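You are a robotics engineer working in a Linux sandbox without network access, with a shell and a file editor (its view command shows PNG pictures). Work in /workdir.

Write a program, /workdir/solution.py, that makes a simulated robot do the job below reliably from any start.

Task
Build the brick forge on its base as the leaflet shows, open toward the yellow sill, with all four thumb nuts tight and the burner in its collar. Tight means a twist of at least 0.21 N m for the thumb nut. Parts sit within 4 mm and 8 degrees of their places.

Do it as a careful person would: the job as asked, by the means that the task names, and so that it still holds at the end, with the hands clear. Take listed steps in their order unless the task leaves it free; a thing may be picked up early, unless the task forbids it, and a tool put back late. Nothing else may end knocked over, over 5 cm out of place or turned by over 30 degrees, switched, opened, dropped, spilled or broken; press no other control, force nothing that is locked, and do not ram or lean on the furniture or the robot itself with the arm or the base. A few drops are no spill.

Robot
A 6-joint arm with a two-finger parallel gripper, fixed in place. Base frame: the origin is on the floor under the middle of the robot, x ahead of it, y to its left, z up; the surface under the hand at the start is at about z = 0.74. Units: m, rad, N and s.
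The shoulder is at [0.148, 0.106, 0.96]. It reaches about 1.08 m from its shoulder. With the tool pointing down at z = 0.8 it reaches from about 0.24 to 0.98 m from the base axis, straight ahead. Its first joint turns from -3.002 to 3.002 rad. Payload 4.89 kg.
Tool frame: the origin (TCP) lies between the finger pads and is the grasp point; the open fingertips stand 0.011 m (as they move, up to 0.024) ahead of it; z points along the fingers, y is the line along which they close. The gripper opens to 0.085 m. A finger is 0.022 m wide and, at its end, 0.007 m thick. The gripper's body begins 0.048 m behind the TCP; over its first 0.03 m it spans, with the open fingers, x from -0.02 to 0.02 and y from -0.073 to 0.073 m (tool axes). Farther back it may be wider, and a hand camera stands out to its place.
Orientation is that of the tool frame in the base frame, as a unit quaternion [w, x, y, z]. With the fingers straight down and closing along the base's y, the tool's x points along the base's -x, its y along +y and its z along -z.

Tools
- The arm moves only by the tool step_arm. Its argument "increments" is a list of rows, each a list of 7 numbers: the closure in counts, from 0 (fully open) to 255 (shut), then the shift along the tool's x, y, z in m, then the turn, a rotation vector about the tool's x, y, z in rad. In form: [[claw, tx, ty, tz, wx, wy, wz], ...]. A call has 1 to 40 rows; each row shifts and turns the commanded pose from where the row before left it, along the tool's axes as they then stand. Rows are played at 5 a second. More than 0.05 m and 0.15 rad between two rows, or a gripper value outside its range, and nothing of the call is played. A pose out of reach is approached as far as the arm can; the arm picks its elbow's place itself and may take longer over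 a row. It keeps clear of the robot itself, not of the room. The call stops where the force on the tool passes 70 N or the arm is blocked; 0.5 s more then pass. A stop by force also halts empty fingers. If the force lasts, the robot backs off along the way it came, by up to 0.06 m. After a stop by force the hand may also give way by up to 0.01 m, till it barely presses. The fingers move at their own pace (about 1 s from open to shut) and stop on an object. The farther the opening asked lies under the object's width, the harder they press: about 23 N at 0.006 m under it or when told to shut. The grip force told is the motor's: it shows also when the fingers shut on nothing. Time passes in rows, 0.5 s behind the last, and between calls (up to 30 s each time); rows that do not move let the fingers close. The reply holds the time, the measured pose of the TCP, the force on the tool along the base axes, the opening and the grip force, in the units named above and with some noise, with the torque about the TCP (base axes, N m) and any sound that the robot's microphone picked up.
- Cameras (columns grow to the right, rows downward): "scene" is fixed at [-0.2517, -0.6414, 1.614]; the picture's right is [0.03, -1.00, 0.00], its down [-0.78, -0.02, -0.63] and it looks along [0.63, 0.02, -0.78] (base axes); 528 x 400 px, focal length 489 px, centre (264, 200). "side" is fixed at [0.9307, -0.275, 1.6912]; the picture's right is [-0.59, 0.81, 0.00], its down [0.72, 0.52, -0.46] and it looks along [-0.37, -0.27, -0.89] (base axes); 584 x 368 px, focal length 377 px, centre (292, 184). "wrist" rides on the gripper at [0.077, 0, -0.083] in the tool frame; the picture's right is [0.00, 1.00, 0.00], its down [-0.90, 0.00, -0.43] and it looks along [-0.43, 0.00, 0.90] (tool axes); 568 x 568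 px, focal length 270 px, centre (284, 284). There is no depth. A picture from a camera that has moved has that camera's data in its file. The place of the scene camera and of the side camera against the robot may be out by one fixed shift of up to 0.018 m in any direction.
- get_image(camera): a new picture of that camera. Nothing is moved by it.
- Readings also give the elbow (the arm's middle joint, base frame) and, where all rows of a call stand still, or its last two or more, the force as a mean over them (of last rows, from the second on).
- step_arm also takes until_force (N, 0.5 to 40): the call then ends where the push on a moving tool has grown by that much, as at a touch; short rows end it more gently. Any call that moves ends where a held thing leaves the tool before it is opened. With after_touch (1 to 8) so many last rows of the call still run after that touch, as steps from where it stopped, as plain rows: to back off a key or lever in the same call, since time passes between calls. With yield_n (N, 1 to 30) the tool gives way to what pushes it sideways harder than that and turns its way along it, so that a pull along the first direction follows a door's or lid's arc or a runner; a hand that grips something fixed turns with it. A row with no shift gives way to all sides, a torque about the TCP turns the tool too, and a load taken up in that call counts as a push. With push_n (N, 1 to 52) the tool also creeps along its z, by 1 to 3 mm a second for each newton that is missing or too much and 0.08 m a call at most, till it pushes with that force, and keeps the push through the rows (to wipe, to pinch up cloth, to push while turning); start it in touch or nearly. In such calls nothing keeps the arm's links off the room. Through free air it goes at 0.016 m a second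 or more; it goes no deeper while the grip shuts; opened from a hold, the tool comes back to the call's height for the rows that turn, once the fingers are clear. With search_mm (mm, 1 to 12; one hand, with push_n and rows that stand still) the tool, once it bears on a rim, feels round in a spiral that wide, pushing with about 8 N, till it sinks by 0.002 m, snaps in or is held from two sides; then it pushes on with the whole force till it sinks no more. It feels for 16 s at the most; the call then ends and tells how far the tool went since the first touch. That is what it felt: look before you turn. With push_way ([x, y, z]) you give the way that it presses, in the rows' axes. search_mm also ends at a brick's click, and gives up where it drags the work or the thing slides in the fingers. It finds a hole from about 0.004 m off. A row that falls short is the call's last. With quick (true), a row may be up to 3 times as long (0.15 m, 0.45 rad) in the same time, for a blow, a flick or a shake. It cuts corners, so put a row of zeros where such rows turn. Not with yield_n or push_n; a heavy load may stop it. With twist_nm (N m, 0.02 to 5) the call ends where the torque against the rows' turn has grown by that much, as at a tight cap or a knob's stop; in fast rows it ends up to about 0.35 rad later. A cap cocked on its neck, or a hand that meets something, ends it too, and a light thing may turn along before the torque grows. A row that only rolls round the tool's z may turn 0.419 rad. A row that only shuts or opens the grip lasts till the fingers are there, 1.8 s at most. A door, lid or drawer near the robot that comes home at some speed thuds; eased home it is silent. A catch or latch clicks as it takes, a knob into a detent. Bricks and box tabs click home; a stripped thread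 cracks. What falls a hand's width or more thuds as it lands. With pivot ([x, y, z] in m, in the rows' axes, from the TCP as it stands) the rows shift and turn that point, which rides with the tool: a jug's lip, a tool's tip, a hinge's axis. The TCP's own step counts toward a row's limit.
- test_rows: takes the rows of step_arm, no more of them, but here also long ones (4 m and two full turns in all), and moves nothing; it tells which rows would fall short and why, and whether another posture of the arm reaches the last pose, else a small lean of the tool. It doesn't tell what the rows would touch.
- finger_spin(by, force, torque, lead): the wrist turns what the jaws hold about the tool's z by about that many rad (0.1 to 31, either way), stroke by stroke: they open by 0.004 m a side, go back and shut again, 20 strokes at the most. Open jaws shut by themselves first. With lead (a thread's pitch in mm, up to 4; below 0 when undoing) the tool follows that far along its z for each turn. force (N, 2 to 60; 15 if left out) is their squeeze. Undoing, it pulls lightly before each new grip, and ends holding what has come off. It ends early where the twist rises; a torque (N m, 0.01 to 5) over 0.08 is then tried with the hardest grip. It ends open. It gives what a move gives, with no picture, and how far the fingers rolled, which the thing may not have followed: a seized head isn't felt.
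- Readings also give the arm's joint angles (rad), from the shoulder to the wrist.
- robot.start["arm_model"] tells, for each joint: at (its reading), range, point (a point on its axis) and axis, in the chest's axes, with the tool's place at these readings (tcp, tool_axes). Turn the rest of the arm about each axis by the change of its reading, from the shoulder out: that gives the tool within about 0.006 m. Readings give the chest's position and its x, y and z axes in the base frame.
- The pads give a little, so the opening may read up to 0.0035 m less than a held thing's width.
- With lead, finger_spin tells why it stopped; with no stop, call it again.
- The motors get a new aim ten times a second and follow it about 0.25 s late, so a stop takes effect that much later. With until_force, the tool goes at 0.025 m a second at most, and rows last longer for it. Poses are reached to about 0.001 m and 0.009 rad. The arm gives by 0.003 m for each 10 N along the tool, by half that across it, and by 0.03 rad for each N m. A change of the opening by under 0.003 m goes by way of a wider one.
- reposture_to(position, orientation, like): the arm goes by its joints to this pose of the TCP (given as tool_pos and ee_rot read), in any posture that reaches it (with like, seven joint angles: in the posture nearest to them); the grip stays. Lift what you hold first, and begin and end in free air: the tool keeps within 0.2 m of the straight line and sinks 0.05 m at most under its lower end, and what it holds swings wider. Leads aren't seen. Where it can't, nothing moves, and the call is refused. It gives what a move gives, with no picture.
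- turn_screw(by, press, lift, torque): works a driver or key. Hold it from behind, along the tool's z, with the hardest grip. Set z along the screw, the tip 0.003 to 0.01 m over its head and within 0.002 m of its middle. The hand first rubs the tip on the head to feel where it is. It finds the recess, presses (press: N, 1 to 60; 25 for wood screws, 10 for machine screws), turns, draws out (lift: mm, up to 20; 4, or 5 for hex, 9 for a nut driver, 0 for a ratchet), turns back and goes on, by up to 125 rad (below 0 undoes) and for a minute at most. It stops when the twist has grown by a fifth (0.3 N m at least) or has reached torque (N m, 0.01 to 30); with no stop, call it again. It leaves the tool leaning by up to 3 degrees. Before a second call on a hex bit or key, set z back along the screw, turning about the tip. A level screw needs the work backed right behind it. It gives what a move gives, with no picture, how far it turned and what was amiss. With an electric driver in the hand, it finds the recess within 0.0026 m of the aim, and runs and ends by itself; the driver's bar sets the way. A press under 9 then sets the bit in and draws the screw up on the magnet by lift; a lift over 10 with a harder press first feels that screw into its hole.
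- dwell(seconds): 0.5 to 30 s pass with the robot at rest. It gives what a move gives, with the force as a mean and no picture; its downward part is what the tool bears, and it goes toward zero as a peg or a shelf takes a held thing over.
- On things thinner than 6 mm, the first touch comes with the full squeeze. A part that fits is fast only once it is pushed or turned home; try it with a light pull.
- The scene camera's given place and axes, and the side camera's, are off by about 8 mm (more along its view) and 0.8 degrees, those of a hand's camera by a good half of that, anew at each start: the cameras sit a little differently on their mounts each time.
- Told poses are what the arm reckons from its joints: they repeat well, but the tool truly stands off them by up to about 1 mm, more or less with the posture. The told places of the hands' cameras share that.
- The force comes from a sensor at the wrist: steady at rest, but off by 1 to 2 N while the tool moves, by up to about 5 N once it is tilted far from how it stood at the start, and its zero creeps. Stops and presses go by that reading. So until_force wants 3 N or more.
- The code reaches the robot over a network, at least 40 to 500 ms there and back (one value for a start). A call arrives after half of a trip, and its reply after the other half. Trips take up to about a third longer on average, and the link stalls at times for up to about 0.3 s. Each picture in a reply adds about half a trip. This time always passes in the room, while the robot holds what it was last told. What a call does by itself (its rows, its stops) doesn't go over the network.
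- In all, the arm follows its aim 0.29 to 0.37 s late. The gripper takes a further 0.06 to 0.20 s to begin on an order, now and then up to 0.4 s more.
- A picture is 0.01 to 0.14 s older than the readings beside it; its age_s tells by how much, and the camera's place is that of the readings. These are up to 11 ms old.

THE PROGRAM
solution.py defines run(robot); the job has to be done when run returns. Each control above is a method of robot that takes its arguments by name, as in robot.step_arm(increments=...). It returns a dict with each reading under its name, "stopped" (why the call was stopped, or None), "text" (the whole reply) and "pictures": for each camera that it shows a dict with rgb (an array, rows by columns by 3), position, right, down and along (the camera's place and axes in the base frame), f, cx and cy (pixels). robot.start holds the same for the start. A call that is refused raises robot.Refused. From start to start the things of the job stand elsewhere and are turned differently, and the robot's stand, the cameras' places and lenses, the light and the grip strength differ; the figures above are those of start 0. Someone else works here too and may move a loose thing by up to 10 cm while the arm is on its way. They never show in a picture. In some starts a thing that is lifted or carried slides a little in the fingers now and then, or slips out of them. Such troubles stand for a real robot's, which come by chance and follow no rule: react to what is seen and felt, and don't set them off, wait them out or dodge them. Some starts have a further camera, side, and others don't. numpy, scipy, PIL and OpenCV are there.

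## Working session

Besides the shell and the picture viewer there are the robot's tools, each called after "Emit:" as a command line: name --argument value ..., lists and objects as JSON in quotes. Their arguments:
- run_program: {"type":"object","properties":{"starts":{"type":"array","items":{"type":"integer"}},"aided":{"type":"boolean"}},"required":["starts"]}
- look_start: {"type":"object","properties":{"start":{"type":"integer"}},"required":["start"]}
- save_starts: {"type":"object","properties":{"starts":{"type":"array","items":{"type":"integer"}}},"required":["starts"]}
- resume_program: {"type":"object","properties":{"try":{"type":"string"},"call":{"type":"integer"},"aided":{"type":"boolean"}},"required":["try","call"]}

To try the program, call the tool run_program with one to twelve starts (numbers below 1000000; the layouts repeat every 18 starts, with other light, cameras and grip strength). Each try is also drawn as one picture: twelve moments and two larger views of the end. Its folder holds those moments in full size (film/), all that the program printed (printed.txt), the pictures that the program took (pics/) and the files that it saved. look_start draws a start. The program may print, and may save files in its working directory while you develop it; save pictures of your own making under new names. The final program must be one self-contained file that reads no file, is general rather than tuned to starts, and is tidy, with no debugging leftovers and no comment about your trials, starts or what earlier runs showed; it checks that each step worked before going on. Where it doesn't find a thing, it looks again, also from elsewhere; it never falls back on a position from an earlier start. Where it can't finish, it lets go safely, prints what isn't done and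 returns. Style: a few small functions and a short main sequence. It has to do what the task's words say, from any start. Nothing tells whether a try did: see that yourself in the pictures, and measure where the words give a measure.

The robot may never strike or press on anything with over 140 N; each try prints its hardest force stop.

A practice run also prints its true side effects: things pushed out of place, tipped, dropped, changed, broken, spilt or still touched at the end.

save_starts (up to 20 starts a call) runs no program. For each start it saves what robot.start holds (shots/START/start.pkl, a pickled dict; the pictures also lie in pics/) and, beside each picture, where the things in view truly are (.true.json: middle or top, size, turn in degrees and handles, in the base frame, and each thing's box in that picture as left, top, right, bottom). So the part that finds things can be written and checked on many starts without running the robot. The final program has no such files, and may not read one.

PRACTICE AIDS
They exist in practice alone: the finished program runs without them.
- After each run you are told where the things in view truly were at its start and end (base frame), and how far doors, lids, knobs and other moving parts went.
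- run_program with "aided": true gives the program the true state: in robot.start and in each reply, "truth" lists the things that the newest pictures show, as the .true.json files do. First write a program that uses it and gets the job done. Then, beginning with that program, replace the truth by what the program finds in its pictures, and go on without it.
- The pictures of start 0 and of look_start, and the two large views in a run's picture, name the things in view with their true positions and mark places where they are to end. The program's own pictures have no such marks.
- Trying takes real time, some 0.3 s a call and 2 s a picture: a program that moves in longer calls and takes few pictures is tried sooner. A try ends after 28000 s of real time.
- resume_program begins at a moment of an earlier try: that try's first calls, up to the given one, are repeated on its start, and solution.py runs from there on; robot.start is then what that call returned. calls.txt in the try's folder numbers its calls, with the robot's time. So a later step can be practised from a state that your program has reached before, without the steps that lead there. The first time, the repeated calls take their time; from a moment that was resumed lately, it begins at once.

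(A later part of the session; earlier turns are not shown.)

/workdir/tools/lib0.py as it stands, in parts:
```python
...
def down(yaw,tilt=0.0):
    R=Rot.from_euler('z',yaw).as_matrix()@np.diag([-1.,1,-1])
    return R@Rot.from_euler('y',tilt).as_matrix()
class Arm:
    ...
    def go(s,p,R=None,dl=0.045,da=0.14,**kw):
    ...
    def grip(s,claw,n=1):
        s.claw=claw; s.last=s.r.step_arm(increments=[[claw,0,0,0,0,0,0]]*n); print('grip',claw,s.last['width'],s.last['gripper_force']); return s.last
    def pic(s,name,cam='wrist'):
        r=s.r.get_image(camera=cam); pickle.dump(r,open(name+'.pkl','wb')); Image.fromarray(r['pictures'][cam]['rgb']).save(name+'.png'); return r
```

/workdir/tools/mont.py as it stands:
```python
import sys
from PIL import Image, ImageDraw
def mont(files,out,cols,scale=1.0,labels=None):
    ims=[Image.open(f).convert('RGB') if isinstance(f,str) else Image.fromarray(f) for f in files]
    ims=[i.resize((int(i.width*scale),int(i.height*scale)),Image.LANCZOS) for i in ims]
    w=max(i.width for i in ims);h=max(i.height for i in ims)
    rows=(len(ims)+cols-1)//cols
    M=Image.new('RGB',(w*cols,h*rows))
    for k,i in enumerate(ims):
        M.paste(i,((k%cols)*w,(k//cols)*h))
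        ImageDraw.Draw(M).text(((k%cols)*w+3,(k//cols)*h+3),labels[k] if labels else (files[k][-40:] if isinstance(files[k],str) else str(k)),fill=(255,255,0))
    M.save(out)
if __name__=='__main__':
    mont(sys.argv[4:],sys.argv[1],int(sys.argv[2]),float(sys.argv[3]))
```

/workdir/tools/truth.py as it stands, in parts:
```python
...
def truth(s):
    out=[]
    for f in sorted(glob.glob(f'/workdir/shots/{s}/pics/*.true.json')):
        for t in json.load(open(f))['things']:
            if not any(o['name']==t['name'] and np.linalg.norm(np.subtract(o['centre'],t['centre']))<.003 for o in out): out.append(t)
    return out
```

View /workdir/runs/002_start8/pics/000_wrist.png

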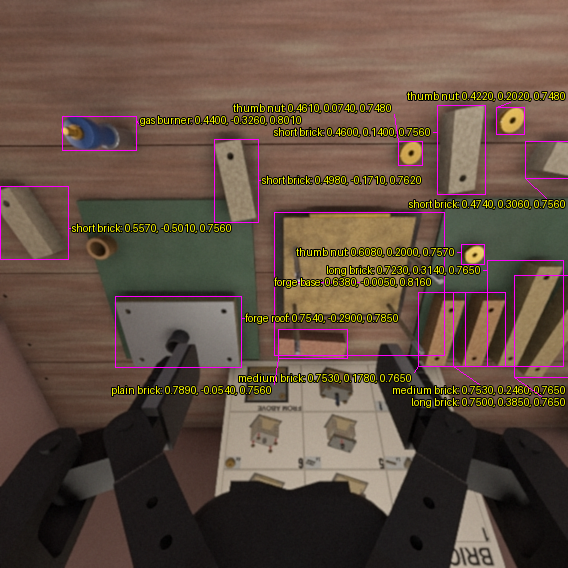

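View /workdir/runs/002_start8/pics/000_side.png

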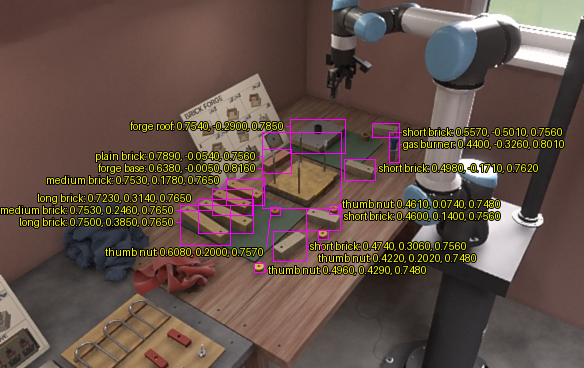

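```bash
cd /workdir; cat > tools/geo.py <<'E'
import numpy as np,pickle
from scipy.spatial.transform import Rotation as Rot
def quatR(q): return Rot.from_quat([q[1],q[2],q[3],q[0]]).as_matrix()
def ray(c,u,v):
    d=np.array(c['along'])+(u-c['cx'])/c['f']*np.array(c['right'])+(v-c['cy'])/c['f']*np.array(c['down']); return d/np.linalg.norm(d)
def hit(c,u,v,z):
    d=ray(c,u,v);p=np.array(c['position']);return p+d*(z-p[2])/d[2]
def proj(c,P):
    d=np.atleast_2d(P)-np.array(c['position']);z=d@np.array(c['along'])
    return np.c_[c['cx']+c['f']*(d@np.array(c['right']))/z,c['cy']+c['f']*(d@np.array(c['down']))/z]
def tri(obs):
    A=np.zeros((3,3));b=np.zeros(3)
    for c,u,v in obs:
        d=ray(c,u,v);M=np.eye(3)-np.outer(d,d);A+=M;b+=M@np.array(c['position'])
    return np.linalg.solve(A,b)
E
python3 - <<'E'
import sys; sys.path.insert(0,'tools')
from geo import *
np.set_printoptions(precision=4,suppress=True)
for s in range(18):
    d=pickle.load(open(f'shots/{s}/start.pkl','rb'));c=d['pictures']['wrist'];R=quatR(d['ee_rot'])
    print(s,R.T@(np.array(c['position'])-d['tool_pos']),R.T@c['along'],R.T@c['right'],c['f'],d['width'],[ (k,v['f'],v['rgb'].shape[:2]) for k,v in d['pictures'].items() if k!='wrist'], d['joint angles'])
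d=pickle.load(open(f'shots/8/start.pkl','rb'));P=d['pictures']
print(hit(P['wrist'],232,362,.74),hit(P['wrist'],440,362,.74))
print(tri([(P['scene'],37,76),(P['side'],170,108)]),tri([(P['scene'],180,21),(P['side'],258,74)]))
E
python3 tools/mont.py v/a.png 6 0.5 $(for i in $(seq 0 17); do echo shots/$i/pics/000_wrist.png; done)
```

```text
0 [ 0.0773 -0.0004 -0.0832] [-0.4319  0.0018  0.9019] [-0.0002  1.     -0.002 ] 270.5 0.0852 [('scene', 489.4, (400, 528)), ('side', 377.3, (368, 584))] [-0.691, 0.187, 0.0, 1.527, 1.714, 1.571, -0.691]
1 [ 0.0771  0.0001 -0.0832] [-0.4301 -0.0007  0.9028] [0.0006 1.     0.0011] 270.5 0.0851 [('scene', 379.3, (400, 528)), ('side', 505.5, (368, 584))] [-1.991, 0.197, 0.0, 1.721, 1.918, 1.573, -1.991]
2 [ 0.0766  0.     -0.0832] [-0.4301  0.0006  0.9028] [-0.0003  1.     -0.0009] 270.5 0.0852 [('scene', 415.4, (400, 528)), ('side', 505.5, (368, 584))] [-1.607, 0.145, 0.0, 1.808, 1.953, 1.571, -1.607]
3 [ 0.0764  0.0003 -0.0827] [-0.4295 -0.0004  0.9031] [0.0013 1.     0.001 ] 270.5 0.0851 [('scene', 378.6, (400, 528)), ('side', 440.8, (368, 584))] [0.398, 0.122, 0.0, 1.576, 1.698, 1.571, 0.398]
4 [ 0.0769  0.0002 -0.0828] [-0.4308  0.0006  0.9024] [-0.0011  1.     -0.0012] 270.5 0.0851 [('scene', 549.5, (400, 528)), ('side', 404.3, (368, 584))] [-0.792, -0.08, 0.0, 1.833, 1.751, 1.573, -0.791]
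5 [ 0.0769 -0.0003 -0.0832] [-0.431   0.0012  0.9024] [-0.0006  1.     -0.0016] 270.5 0.0851 [('scene', 507.7, (400, 528)), ('side', 505.5, (368, 584))] [-0.693, -0.072, 0.0, 2.046, 1.974, 1.571, -0.693]
6 [ 0.0766  0.0001 -0.0831] [-0.4327  0.0025  0.9015] [-0.0012  1.     -0.0032] 270.5 0.0852 [('scene', 549.5, (400, 528)), ('side', 435.4, (368, 584))] [-1.159, 0.08, 0.0, 1.869, 1.951, 1.571, -1.159]
7 [ 0.0773  0.0003 -0.0829] [-0.4295 -0.0002  0.9031] [-0.0005  1.      0.0001] 270.5 0.085 [('scene', 441.2, (400, 528)), ('side', 505.5, (368, 584))] [-1.412, 0.08, 0.0, 1.613, 1.693, 1.571, -1.41]
8 [ 0.0771 -0.0003 -0.0831] [-0.4311  0.0008  0.9023] [ 0.0006  1.     -0.0006] 270.5 0.0853 [('scene', 456.7, (400, 528)), ('side', 505.5, (368, 584))] [-0.475, -0.01, 0.0, 1.724, 1.714, 1.571, -0.475]
9 [ 0.0768  0.     -0.0832] [-0.4295 -0.0013  0.903 ] [-0.0004  1.      0.0013] 270.5 0.0853 [('scene', 549.5, (400, 528)), ('side', 349.2, (368, 584))] [-1.789, 0.131, 0.0, 1.695, 1.824, 1.571, -1.789]
10 [ 0.0768  0.0004 -0.0833] [-0.43   -0.0006  0.9028] [0.0001 1.     0.0007] 270.5 0.0853 [('scene', 418.2, (400, 528)), ('side', 384.8, (368, 584))] [-1.051, 0.143, 0.0, 1.627, 1.77, 1.573, -1.052]
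11 [ 0.0768  0.0003 -0.0833] [-0.4302 -0.0014  0.9027] [-0.0007  1.      0.0012] 270.5 0.0852 [('scene', 458.9, (400, 528)), ('side', 389.0, (368, 584))] [-0.009, 0.054, 0.0, 1.84, 1.89, 1.569, -0.009]
12 [ 0.0767  0.0002 -0.0831] [-0.4292  0.0005  0.9032] [ 0.0004  1.     -0.0002] 270.5 0.0852 [('scene', 455.8, (400, 528)), ('side', 505.5, (368, 584))] [-1.107, 0.209, 0.0, 1.674, 1.883, 1.574, -1.105]
13 [ 0.0767 -0.0002 -0.0829] [-0.4298  0.0001  0.903 ] [-0.0011  1.     -0.0006] 270.5 0.0851 [('scene', 429.9, (400, 528)), ('side', 505.5, (368, 584))] [-1.002, 0.183, 0.0, 1.62, 1.803, 1.571, -1.002]
14 [ 0.0768 -0.0004 -0.0825] [-0.4295 -0.0001  0.903 ] [0.0005 1.     0.0003] 270.5 0.0853 [('scene', 549.5, (400, 528)), ('side', 470.0, (368, 584))] [-0.74, -0.134, 0.0, 1.963, 1.829, 1.571, -0.74]
15 [ 0.0771 -0.     -0.0832] [-0.4295 -0.      0.903 ] [0.0011 1.     0.0005] 270.5 0.0853 [('scene', 347.7, (400, 528)), ('side', 448.2, (368, 584))] [-1.354, -0.161, 0.0, 1.923, 1.763, 1.571, -1.354]
16 [ 0.077   0.0001 -0.0836] [-0.4301 -0.0003  0.9028] [0.0006 1.     0.0007] 270.5 0.0852 [('scene', 549.5, (400, 528)), ('side', 505.5, (368, 584))] [-1.532, -0.079, 0.0, 1.794, 1.716, 1.571, -1.532]
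17 [ 0.0768  0.0005 -0.0833] [-0.4291  0.      0.9033] [-0.001   1.     -0.0005] 270.5 0.0851 [('scene', 467.7, (400, 528)), ('side', 420.5, (368, 584))] [-0.421, -0.145, 0.0, 1.995, 1.854, 1.574, -0.422]
[ 0.8563 -0.2075  0.74  ] [0.8563 0.2179 0.74  ]
[1.0241 0.2106 1.0165] [ 0.8818 -0.0823  1.0748]
```

View /workdir/v/a.png

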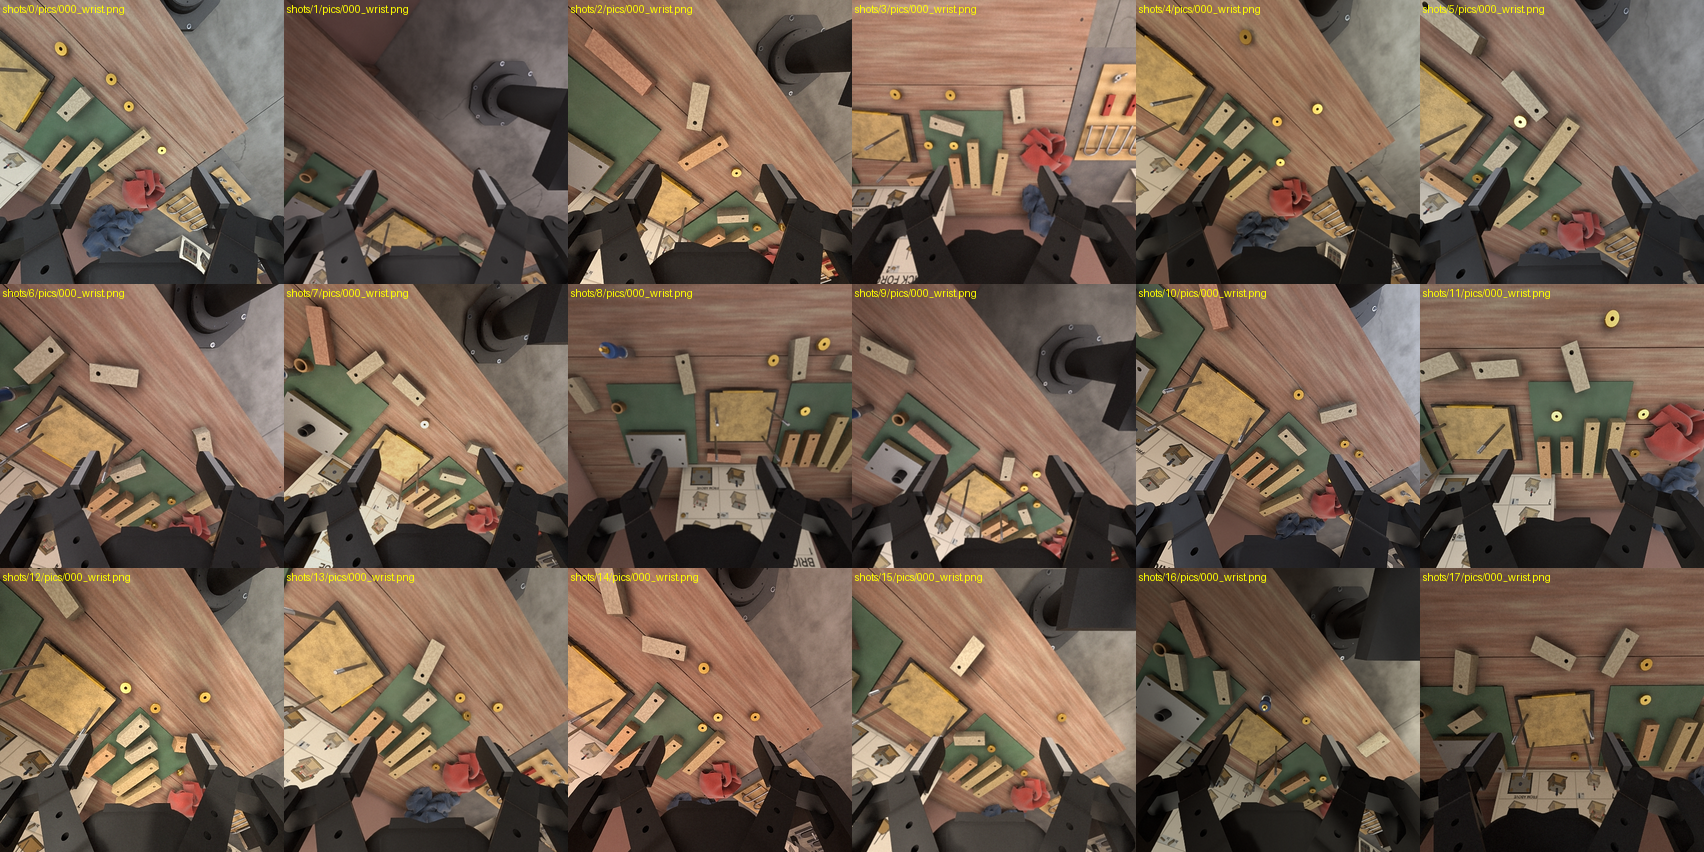

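```bash
cd /workdir; cat tools/lib0.py > solution.py; cat >> solution.py <<'E'
def run(robot):
    print([m for m in dir(robot) if not m.startswith('_')])
    a=Arm(robot)
    r=a.go([0.6,0,1.1],down(0)); print(r['text']); print(r.keys())
    r=a.pic('top'); print(r['text'])
    a.go([0.80,0.0,1.05],down(0,-0.8)); a.pic('leaf0')
    for i,(x,y,z) in enumerate([(0.925,0.12,1.02),(0.925,0,1.02),(0.925,-0.12,1.02),(0.88,-0.12,0.95),(0.88,0,0.95),(0.88,0.12,0.95)]):
        a.go([x,y,z],down(0,-0.7)); a.pic('leaf%d'%(i+1))
    for i,(x,y,z) in enumerate([(0.85,0.12,0.88),(0.85,0,0.88),(0.85,-0.12,0.88)]):
        a.go([x,y,z],down(0,-0.3)); a.pic('leaf%d'%(i+7))
    a.go([0.8,-0.12,1.05],down(0))
    a.go([0.7,0,1.05],down(0))
    a.go([0.68,0,0.93],down(0)); a.pic('base0')
    a.go([0.64,0,1.05],down(0))
    a.go([0.78,-0.29,0.95],down(0))
    a.go([0.78,-0.29,0.87],down(0)); a.pic('roof0')
    a.go([0.78,-0.29,0.95],down(0))
    a.go([0.52,-0.40,0.95],down(0)); a.pic('burner0')
    a.go([0.5,0.1,0.95],down(0)); 
    a.go([0.5,0.1,0.82],down(0)); a.pic('nut0')
    a.go([0.5,0.1,0.95],down(0)); 
    a.go([0.78,0.28,0.95],down(0))
    a.go([0.78,0.28,0.86],down(0)); a.pic('bricks0')
    a.go([0.7,0.28,1.0],down(0))
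E
```

```text
(no output)
```

Emit:
run_program --starts '[8]' --aided true

```text
start 8: the program ran to its end; ended at 51 s after 41 calls; force stops 0; side effects: none; picture: runs/003_start8/film.png
truly, at the start (base frame, m): forge base middle [0.638, -0.005, 0.816], turned -90.0 degrees; long brick middle [0.723, 0.314, 0.765], turned 0.0 degrees; short brick middle [0.557, -0.501, 0.756], turned 16.0 degrees; short brick middle [0.498, -0.171, 0.762], turned 9.0 degrees; medium brick middle [0.753, 0.178, 0.765], turned 0.0 degrees; medium brick middle [0.753, 0.246, 0.765], turned 1.0 degrees; plain brick middle [0.789, -0.054, 0.756], turned -94.0 degrees; long brick middle [0.75, 0.385, 0.765], turned -8.0 degrees; short brick middle [0.474, 0.306, 0.756], turned -100.0 degrees; short brick middle [0.46, 0.14, 0.756], turned -170.0 degrees; forge roof middle [0.754, -0.29, 0.785], turned -90.0 degrees; gas burner middle [0.44, -0.326, 0.801], turned 149.0 degrees; thumb nut middle [0.461, 0.074, 0.748], turned 56.0 degrees; thumb nut middle [0.608, 0.2, 0.757], turned 151.0 degrees; thumb nut middle [0.496, 0.429, 0.748], turned 72.0 degrees; thumb nut middle [0.422, 0.202, 0.748], turned -103.0 degrees
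truly, at the end (base frame, m): forge base middle [0.638, -0.005, 0.816], turned -90.0 degrees; long brick middle [0.723, 0.314, 0.765], turned 0.0 degrees; short brick middle [0.557, -0.501, 0.756], turned 16.0 degrees; short brick middle [0.498, -0.171, 0.762], turned 9.0 degrees; medium brick middle [0.753, 0.178, 0.765], turned 0.0 degrees; medium brick middle [0.753, 0.246, 0.765], turned 1.0 degrees; plain brick middle [0.789, -0.054, 0.756], turned -94.0 degrees; long brick middle [0.75, 0.385, 0.765], turned -8.0 degrees; short brick middle [0.474, 0.306, 0.756], turned -100.0 degrees; short brick middle [0.46, 0.14, 0.756], turned -170.0 degrees; forge roof middle [0.754, -0.29, 0.785], turned -90.0 degrees; gas burner middle [0.44, -0.326, 0.801], turned 149.0 degrees; thumb nut middle [0.461, 0.074, 0.748], turned 56.0 degrees; thumb nut middle [0.608, 0.2, 0.757], turned 151.0 degrees; thumb nut middle [0.496, 0.429, 0.748], turned 72.0 degrees; thumb nut middle [0.422, 0.202, 0.748], turned -103.0 degrees

gripper_force: 0.0
joint angles: [-0.251, 0.079, 0.0, 1.597, 1.676, 1.573, -0.251]
elbow: [0.0938, -0.0009, 1.3839]
joints allow a turn about the tool's z of: [3.316, -2.793]
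chest position: [0.0001, 0.0001, 0.9598]
chest axes: [[1.0, 0.0001, 0.0], [-0.0001, 1.0, 0.0], [0.0, 0.0, 1.0]]
dict_keys(['stopped', 'text', 'time', 'tool_pos', 'ee_rot', 'wrist_force', 'torque', 'width', 'gripper_force', 'joint angles', 'elbow', "joints allow a turn about the tool's z of", 'chest position', 'chest axes', 'truth', 'pictures'])
taken
go [0.8  0.   1.05] err [-0.0001 -0.0006 -0.0001] None [0.2, 0.5, 1.7] [] t 4.1
go [0.925 0.12  1.02 ] err [-0.0001 -0.0003  0.0003] None [0.6, 0.5, 1.6] [] t 6.3
go [0.925 0.    1.02 ] err [ 0.0003 -0.0004  0.0002] None [0.1, 0.5, 2.0] [] t 8.1
go [ 0.925 -0.12   1.02 ] err [ 0.0002 -0.0006  0.0003] None [-0.2, 0.3, 0.7] [] t 9.9
go [ 0.88 -0.12  0.95] err [ 0.     -0.0004  0.    ] None [0.1, 0.8, 1.4] [] t 11.5
go [0.88 0.   0.95] err [ 0.0001 -0.0002  0.0006] None [-0.3, 0.2, 1.4] [] t 13.3
go [0.88 0.12 0.95] err [-0.0002 -0.0004  0.    ] None [-0.2, 0.2, 1.5] [] t 15.1
go [0.85 0.12 0.88] err [ 0.     -0.0003  0.0001] None [0.1, 0.3, 1.0] [] t 16.9
go [0.85 0.   0.88] err [ 0.0001 -0.0001 -0.0001] None [0.0, 0.3, 1.6] [] t 18.7
go [ 0.85 -0.12  0.88] err [0.0002 0.0001 0.0006] None [-0.3, 0.2, 0.4] [] t 21.5
go [ 0.8  -0.12  1.05] err [-0.0005  0.0006  0.0003] None [0.5, 0.6, 0.9] [] t 23.7
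go [0.7  0.   1.05] err [ 0.0001 -0.0012  0.0003] None [-0.3, -0.4, 1.0] [] t 26.2
go [0.68 0.   0.93] err [-0.0001 -0.0006 -0.0002] None [-0.2, 0.2, 1.4] [] t 27.7
go [0.64 0.   1.05] err [ 0.0001 -0.0009 -0.0002] None [-0.2, 0.1, 0.0] [] t 29.5
go [ 0.78 -0.29  0.95] err [0.0005 0.0008 0.0004] None [-0.5, 0.0, 0.3] [] t 32.8
go [ 0.78 -0.29  0.87] err [0.0009 0.0008 0.0005] None [-0.5, 0.2, 0.3] [] t 34.0
go [ 0.78 -0.29  0.95] err [0.0004 0.0008 0.0004] None [-0.5, 0.5, 0.6] [] t 35.7
go [ 0.52 -0.4   0.95] err [0.0002 0.0006 0.0001] None [0.2, 0.2, 0.1] [] t 38.1
go [0.5  0.1  0.95] err [-0.0001  0.      0.0002] None [0.3, 0.2, 0.2] [] t 42.6
go [0.5  0.1  0.82] err [0.0003 0.0005 0.0002] None [-0.6, 0.0, 1.1] [] t 43.9
go [0.5  0.1  0.95] err [-0.0001  0.0004  0.0002] None [-0.3, -0.3, 0.5] [] t 45.8
go [0.78 0.28 0.95] err [-0.0002  0.001  -0.0005] None [-0.4, -0.3, 0.5] [] t 48.2
go [0.78 0.28 0.86] err [ 0.0002  0.     -0.0002] None [0.0, -0.6, 0.4] [] t 49.3
go [0.7  0.28 1.  ] err [0.0002 0.0001 0.    ] None [-0.5, 0.0, -0.5] [] t 51.3
```

```bash
cd /workdir; ls runs/003_start8 runs/003_start8/pics; head -5 runs/003_start8/printed.txt; cat runs/003_start8/calls.txt | head -8; python3 - <<'E'
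import sys; sys.path.insert(0,'tools')
from mont import mont
import numpy as np
from PIL import Image
ims=[np.array(Image.open(f'runs/003_start8/leaf{i}.png'))[::-1,::-1][200:] for i in range(1,10)]
ims=[ims[i] for i in [0,1,2,5,4,3,6,7,8]]
mont(ims,'v/a.png',3,1.0)
Image.open('runs/003_start8/leaf0.png').rotate(180).resize((1136,1136),Image.LANCZOS).save('v/b.png')
E
```

```text
runs/003_start8:
base0.pkl
base0.png
bricks0.pkl
bricks0.png
burner0.pkl
burner0.png
calls.txt
film
film.png
leaf0.pkl
leaf0.png
leaf1.pkl
leaf1.png
leaf2.pkl
leaf2.png
leaf3.pkl
leaf3.png
leaf4.pkl
leaf4.png
leaf5.pkl
leaf5.png
leaf6.pkl
leaf6.png
leaf7.pkl
leaf7.png
leaf8.pkl
leaf8.png
leaf9.pkl
leaf9.png
nut0.pkl
nut0.png
pics
printed.txt
roof0.pkl
roof0.png
solution.py
top.pkl
top.png

runs/003_start8/pics:
000_scene.json
000_scene.png
000_side.json
000_side.png
000_wrist.json
000_wrist.png
002_wrist.json
002_wrist.png
004_wrist.json
004_wrist.png
007_wrist.json
007_wrist.png
009_wrist.json
009_wrist.png
011_wrist.json
011_wrist.png
014_wrist.json
014_wrist.png
016_wrist.json
016_wrist.png
018_wrist.json
018_wrist.png
021_wrist.json
021_wrist.png
023_wrist.json
023_wrist.png
025_wrist.json
025_wrist.png
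030_wrist.json
030_wrist.png
035_wrist.json
035_wrist.png
039_wrist.json
039_wrist.png
043_wrist.json
043_wrist.png
048_wrist.json
048_wrist.png
['Refused', 'start']
go [0.6 0.  1.1] err [-0.0001 -0.0003  0.0004] None [0.0, -0.2, 0.6] [] t 1.5
time: 1.5
tool_pos: [0.5999, -0.0003, 1.1004]
ee_rot: [0.0, 0.0, 1.0, -0.001]
1 1.5 s step_arm
2 1.6 s get_image
3 4.1 s step_arm
4 4.2 s get_image
5 6.3 s step_arm
6 6.4 s get_image
7 8.1 s step_arm
8 8.2 s get_image
```

View /workdir/v/a.png

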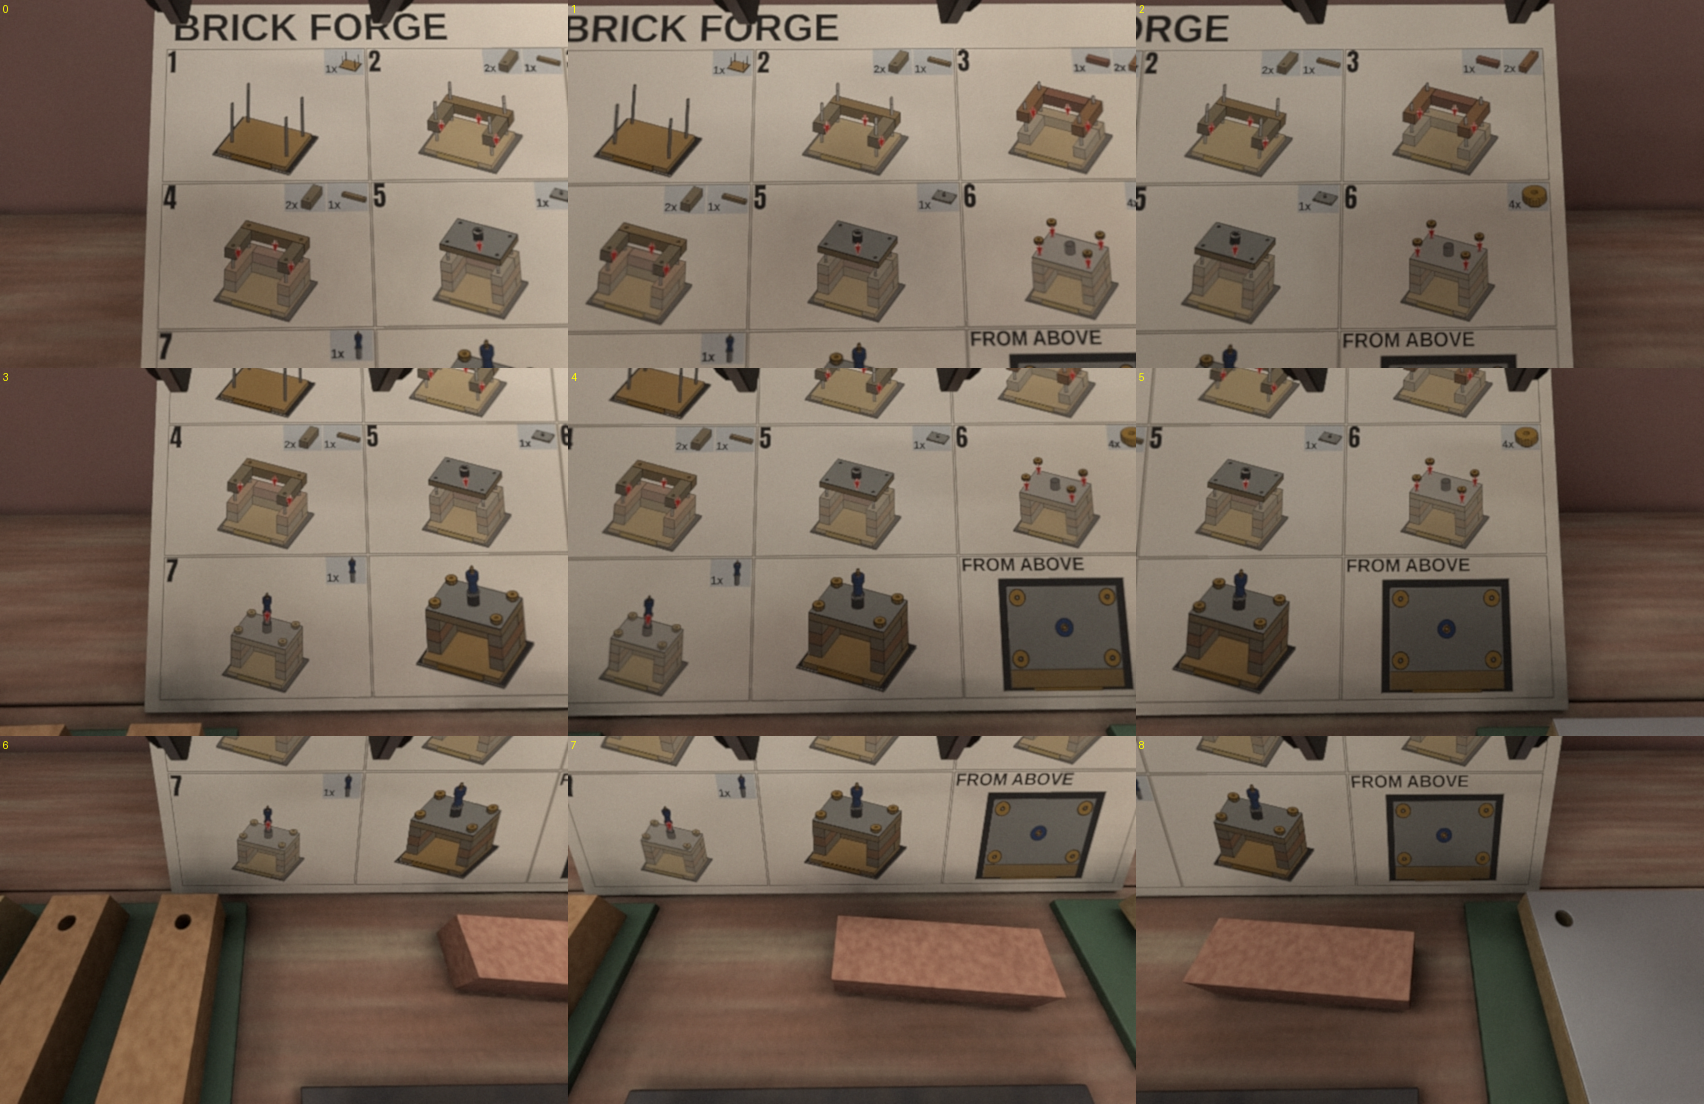

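```bash
cd /workdir; python3 - <<'E'
import sys; sys.path.insert(0,'tools')
from mont import mont
import numpy as np
from PIL import Image
g=lambda i:np.array(Image.open(f'runs/003_start8/leaf{i}.png'))[::-1,::-1][200:]
ims=[g(2)[45:185,190:395],g(3)[45:185,205:410],g(1)[180:320,165:370],g(4)[185:335,0:205],g(4)[185:335,205:410],g(1)[45:185,165:370]]
ims=[np.clip(i*1.5,0,255).astype('uint8') for i in ims]
mont(ims,'v/a.png',3,2.8)
mont([f'runs/003_start8/{n}.png' for n in 'top base0 roof0 burner0 nut0 bricks0'.split()],'v/b.png',3,1)
E
```

```text
(no output)
```

View /workdir/v/a.png

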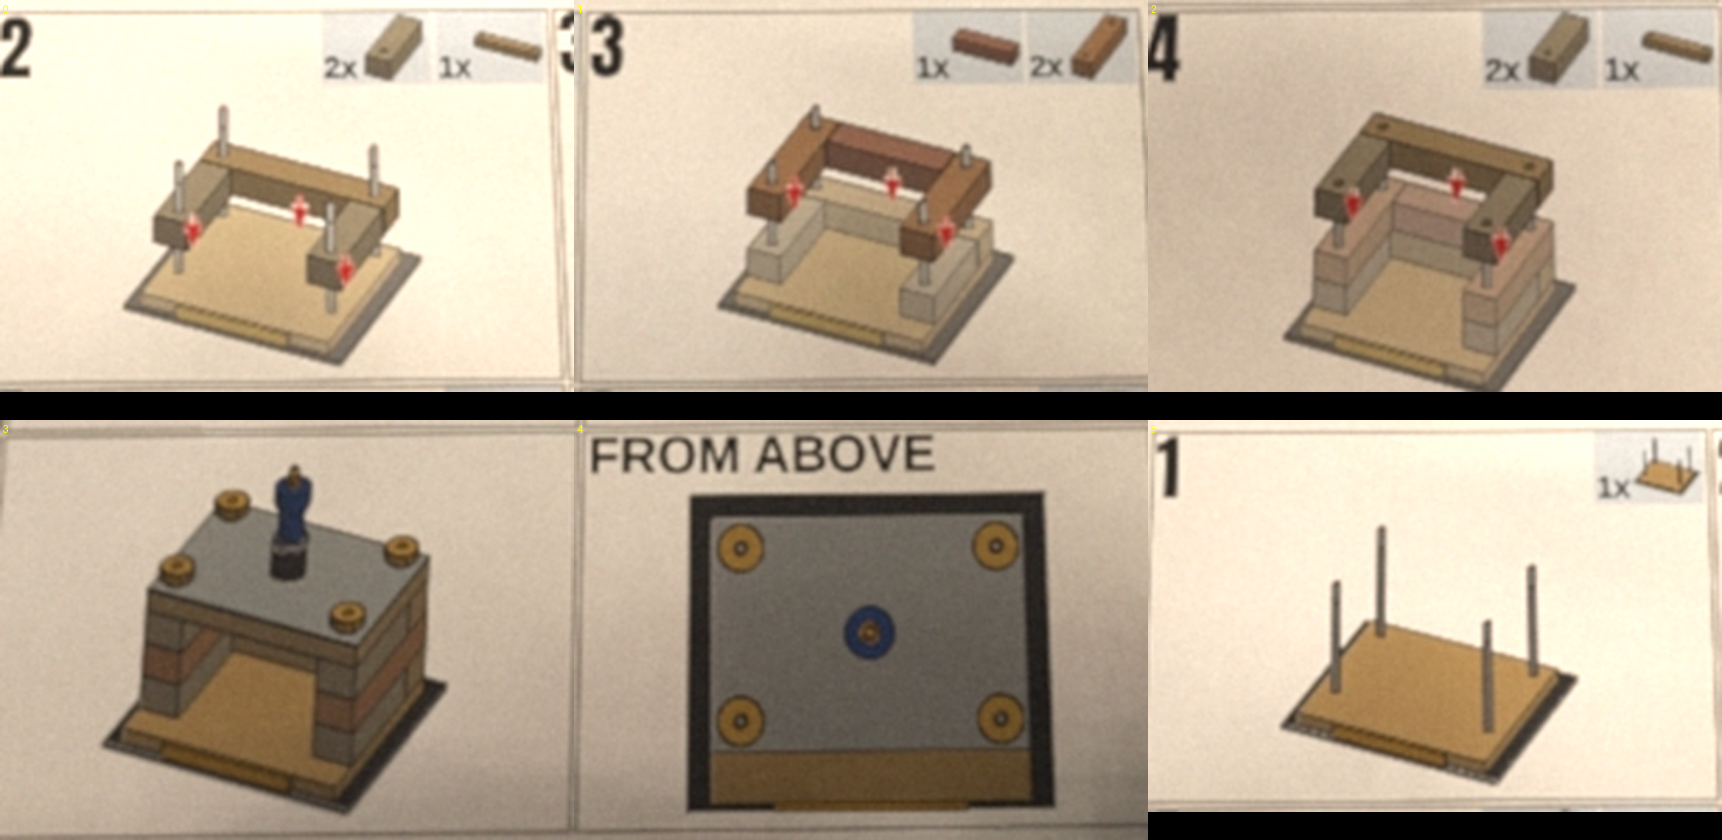

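View /workdir/v/b.png

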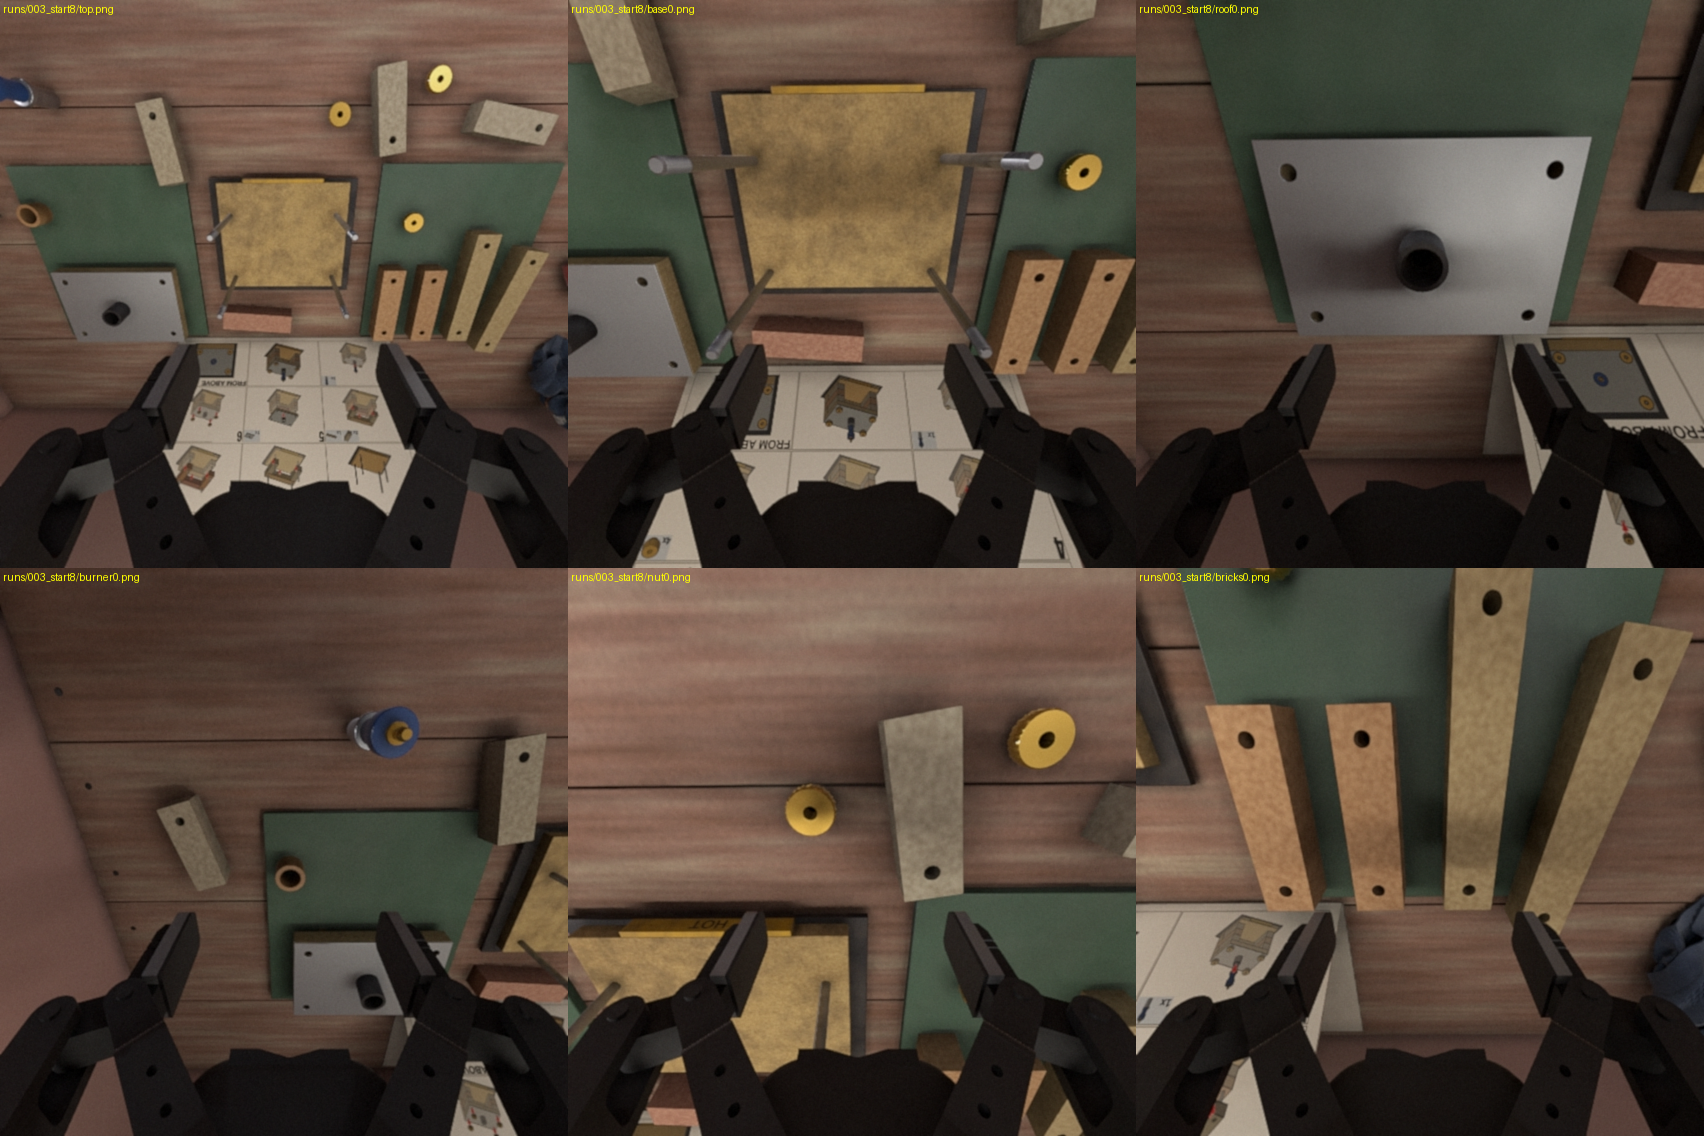

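```bash
cd /workdir; python3 - <<'E'
import sys; sys.path.insert(0,'tools')
from geo import *
from mont import mont
from PIL import Image
np.set_printoptions(precision=4,suppress=True)
L=lambda n:pickle.load(open(f'runs/003_start8/{n}.pkl','rb'))
r=L('base0');print(r.keys()); print(r['truth'][0])
b=r['pictures']['wrist'];t=L('top')['pictures']['wrist']
print({k:v for k,v in b.items() if k!='rgb'})
for uv in [(88,164),(468,161),(144,354),(418,353)]: print('tip',hit(b,*uv,.892))
for uv in [(187,162),(378,159),(202,271),(362,270)]: print('foot',hit(b,*uv,.76),hit(b,*uv,.755))
for uv in [(154,94),(407,91),(189,288),(376,287)]: print('floor',hit(b,*uv,.76))
for uv in [(144,91),(418,88),(183,292),(382,291)]: print('plate',hit(b,*uv,.748))
k=L('bricks0')['pictures']['wrist']
for uv in [(110,171),(150,323),(225,170),(242,322),(356,34),(333,322)]: print('hole',hit(k,*uv,.781))
k=L('roof0')['pictures']['wrist']
for uv in [(152,172),(419,170),(181,316),(392,314),(116,140),(456,137),(162,335),(412,333)]: print('roof',hit(k,*uv,.781),hit(k,*uv,.779))
cr=lambda n,u,v,s=50:np.array(Image.fromarray(L(n)['pictures']['wrist']['rgb'][v-s:v+s,u-s:u+s]).resize((400,400),Image.BICUBIC))
ims=[cr('base0',110,164),cr('base0',450,161),cr('base0',165,330),cr('bricks0',225,170),cr('roof0',286,262),cr('nut0',242,243),cr('nut0',474,172),cr('burner0',385,165)]
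mont([np.clip(i*1.4,0,255).astype('uint8') for i in ims],'v/a.png',4)
E
```

```text
dict_keys(['stopped', 'text', 'taken', 'truth', 'pictures'])
{'name': 'forge base', 'centre': [0.638, -0.005, 0.816], 'size': [0.23, 0.19, 0.152], 'yaw': -90.0, 'tilt': 0, 'foot_top_z': [0.74, 0.892]}
{'position': array([ 0.6026, -0.0009,  1.0129]), 'right': array([0.0033, 1.    , 0.0025]), 'down': array([ 0.9018, -0.0041,  0.4321]), 'along': array([ 0.4321,  0.0008, -0.9018]), 'f': 270.5, 'cx': 284.0, 'cy': 284.0, 'age_s': 0.078}
tip [ 0.6059 -0.0806  0.892 ]
tip [0.6053 0.0744 0.892 ]
tip [ 0.704 -0.08   0.892]
tip [0.7041 0.0748 0.892 ]
foot [ 0.6082 -0.0829  0.76  ] [ 0.6083 -0.0845  0.755 ]
foot [0.6064 0.0796 0.76  ] [0.6065 0.0812 0.755 ]
foot [ 0.7088 -0.0837  0.76  ] [ 0.7109 -0.0853  0.755 ]
foot [0.7084 0.0783 0.76  ] [0.7105 0.0799 0.755 ]
floor [ 0.5601 -0.1009  0.76  ]
floor [0.5587 0.095  0.76  ]
floor [ 0.728  -0.0998  0.76  ]
floor [0.7277 0.0953 0.76  ]
plate [ 0.556  -0.1133  0.748 ]
plate [0.5546 0.108  0.748 ]
plate [ 0.7388 -0.1118  0.748 ]
plate [0.7386 0.1072 0.748 ]
hole [0.7109 0.1842 0.781 ]
hole [0.8109 0.1845 0.781 ]
hole [0.7106 0.2477 0.781 ]
hole [0.8103 0.2501 0.781 ]
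hole [0.6531 0.3136 0.781 ]
hole [0.8107 0.3148 0.781 ]
roof [ 0.7125 -0.3665  0.781 ] [ 0.7126 -0.3674  0.779 ]
roof [ 0.712  -0.2094  0.781 ] [ 0.7121 -0.2085  0.779 ]
roof [ 0.8121 -0.3661  0.781 ] [ 0.8134 -0.367   0.779 ]
roof [ 0.8111 -0.2085  0.781 ] [ 0.8124 -0.2076  0.779 ]
roof [ 0.6958 -0.3831  0.781 ] [ 0.6958 -0.3842  0.779 ]
roof [ 0.695  -0.1923  0.781 ] [ 0.6949 -0.1912  0.779 ]
roof [ 0.8293 -0.3837  0.781 ] [ 0.8308 -0.3848  0.779 ]
roof [ 0.8285 -0.1901  0.781 ] [ 0.8299 -0.189   0.779 ]
```

View /workdir/v/a.png

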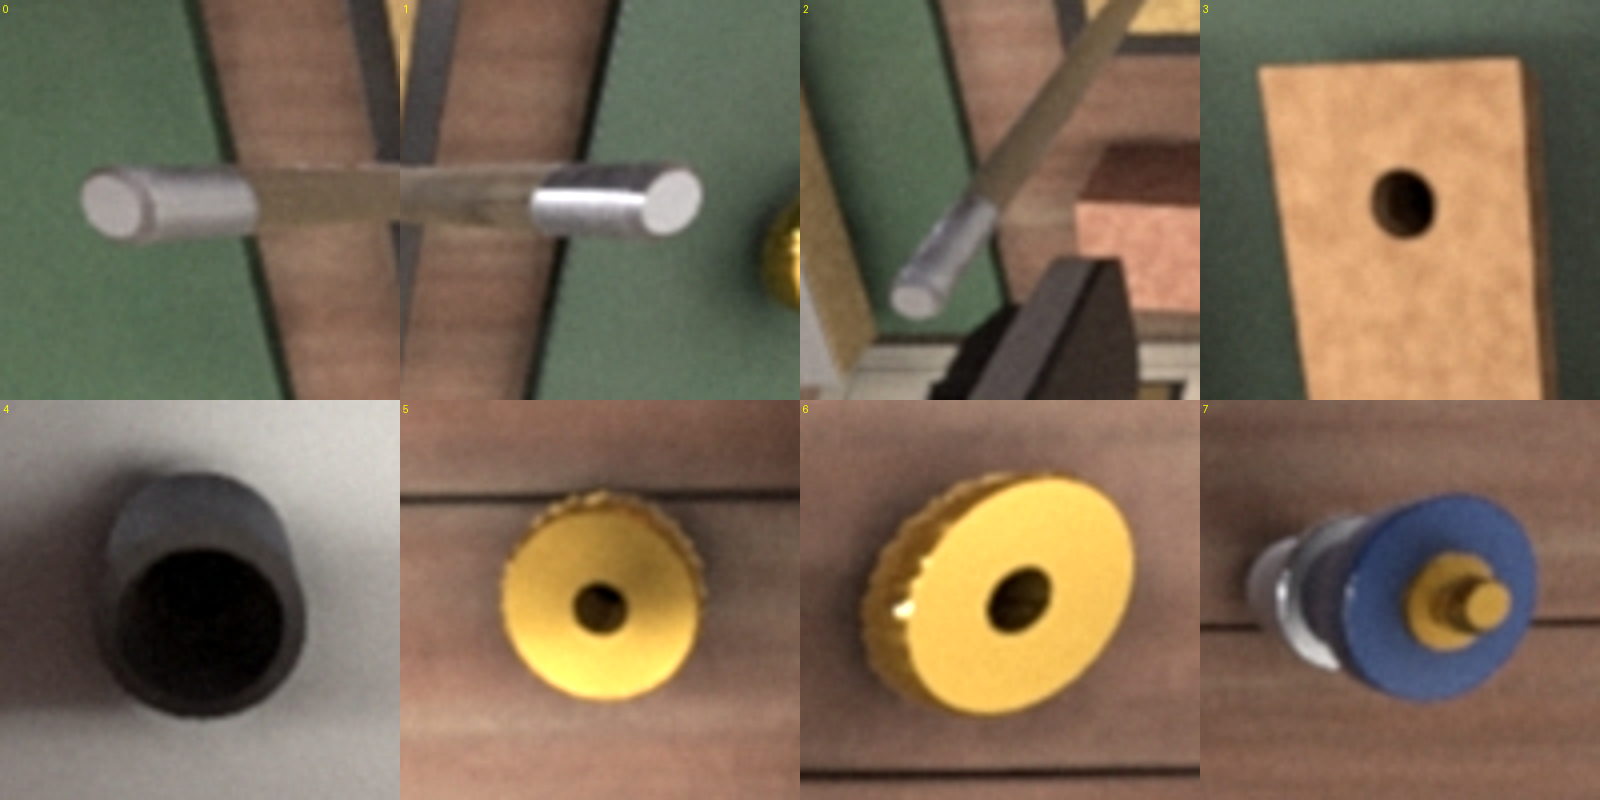

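```bash
cd /workdir; cat tools/lib0.py > solution.py; cat >> solution.py <<'E'
def run(robot):
    a=Arm(robot)
    B=np.array([0.638,-0.005,0.74])
    a.go([0.6,0,1.1],down(0))
    for i in range(4):
        r=robot.dwell(seconds=0.5); c=robot.get_image(camera='wrist')['pictures']['wrist']
        print(r['tool_pos'],r['ee_rot'],r['joint angles'],c['position'],c['along'],c['right'])
    k=0
    for yaw,tilt,d in [(0,0,.26),(0,.4,.26),(0,-.3,.26),(1.57,0,.26),(1.57,.4,.26),(-1.57,0,.26),(-1.57,.4,.26),(2.8,0.3,.30),(0.8,0.2,.34),(-0.8,0.2,.22),(0,0.3,.2),(0,0.3,.4)]:
        R=down(yaw,tilt); p=B-R[:,2]*d-R[:,0]*0.06
        p[2]=max(p[2],0.95)
        a.go(p,R); a.go(p,R); a.pic('cal%d'%k); k+=1
    # show hand to scene camera
    c=robot.start['pictures']['scene']; print(c['position'],c['along'])
    p=np.array(c['position'])+0.42*np.array(c['along'])
    p[2]-=0.06
    print(p)
    h=np.arctan2(c['along'][1],c['along'][0])
    a.go([0.5,0,1.2],down(0))
    a.go(p,down(h+np.pi/2)); a.pic('hand0','scene')
    a.grip(150,3); a.pic('hand1','scene')
    a.go(p,down(h+np.pi)); a.pic('hand2','scene')
    a.grip(0,3); a.pic('hand3','scene')
E
python3 - <<'E'
import pickle,numpy as np
for s in range(18):
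    d=pickle.load(open(f'/workdir/shots/{s}/start.pkl','rb'));c=d['pictures']['scene']
    import sys; sys.path.insert(0,'/workdir/tools')
    from truth import truth
    T=truth(s);b=T[0]
    p=np.array(c['position']);al=np.array(c['along']);h=p+al*(0.74-p[2])/al[2]
    far=sorted([(round(float(np.hypot(t['centre'][0]-.06,t['centre'][1])),3),t['name']) for t in T],reverse=True)
    print(s,p,np.round(h[:2]-b['centre'][:2],2),[f for f in far if f[0]>.9])
E
```

```text
0 [-0.2517 -0.6414  1.614 ] [-0.06  0.02] [(0.964, 'forge roof'), (0.943, 'short brick'), (0.928, 'medium brick')]
1 [0.4326 0.0101 1.6808] [-0.09  0.04] [(1.018, 'gas burner'), (0.987, 'forge roof'), (0.953, 'short brick'), (0.912, 'short brick')]
2 [0.5911 0.1702 1.5318] [-0.07  0.09] [(0.955, 'gas burner'), (0.944, 'forge roof')]
3 [ 0.3003 -0.6478  1.7134] [-0.05  0.02] []
4 [0.4542 0.66   1.5853] [-0.01 -0.01] []
5 [-0.3174 -0.4125  1.6533] [-0.02  0.03] []
6 [1.0547 0.8009 1.8687] [-0.04  0.07] [(0.935, 'thumb nut'), (0.935, 'forge roof'), (0.906, 'thumb nut')]
7 [0.7689 0.1381 1.5553] [-0.03  0.13] [(0.97, 'long brick'), (0.943, 'forge roof')]
8 [0.1223 0.6735 1.4058] [-0.05  0.02] []
9 [0.5783 0.3996 1.8775] [-0.01  0.06] [(0.914, 'gas burner')]
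10 [-0.2917 -0.5438  1.5841] [-0.07  0.11] [(0.93, 'long brick'), (0.902, 'gas burner')]
11 [ 0.1557 -0.5998  1.7244] [-0.07  0.01] []
12 [0.6164 0.1984 1.4354] [-0.03  0.06] [(0.964, 'forge roof'), (0.948, 'short brick'), (0.918, 'gas burner'), (0.915, 'long brick')]
13 [-0.439  -0.6386  1.5283] [-0.08  0.11] [(0.944, 'forge roof'), (0.903, 'short brick')]
14 [0.554  0.6902 1.646 ] [-0.1   0.09] []
15 [-0.245  -0.7565  1.7236] [-0.06  0.05] [(0.902, 'forge roof')]
16 [0.7011 0.7055 1.6286] [0.03 0.01] []
17 [-0.0373 -0.6714  1.4371] [-0.03  0.02] []
```

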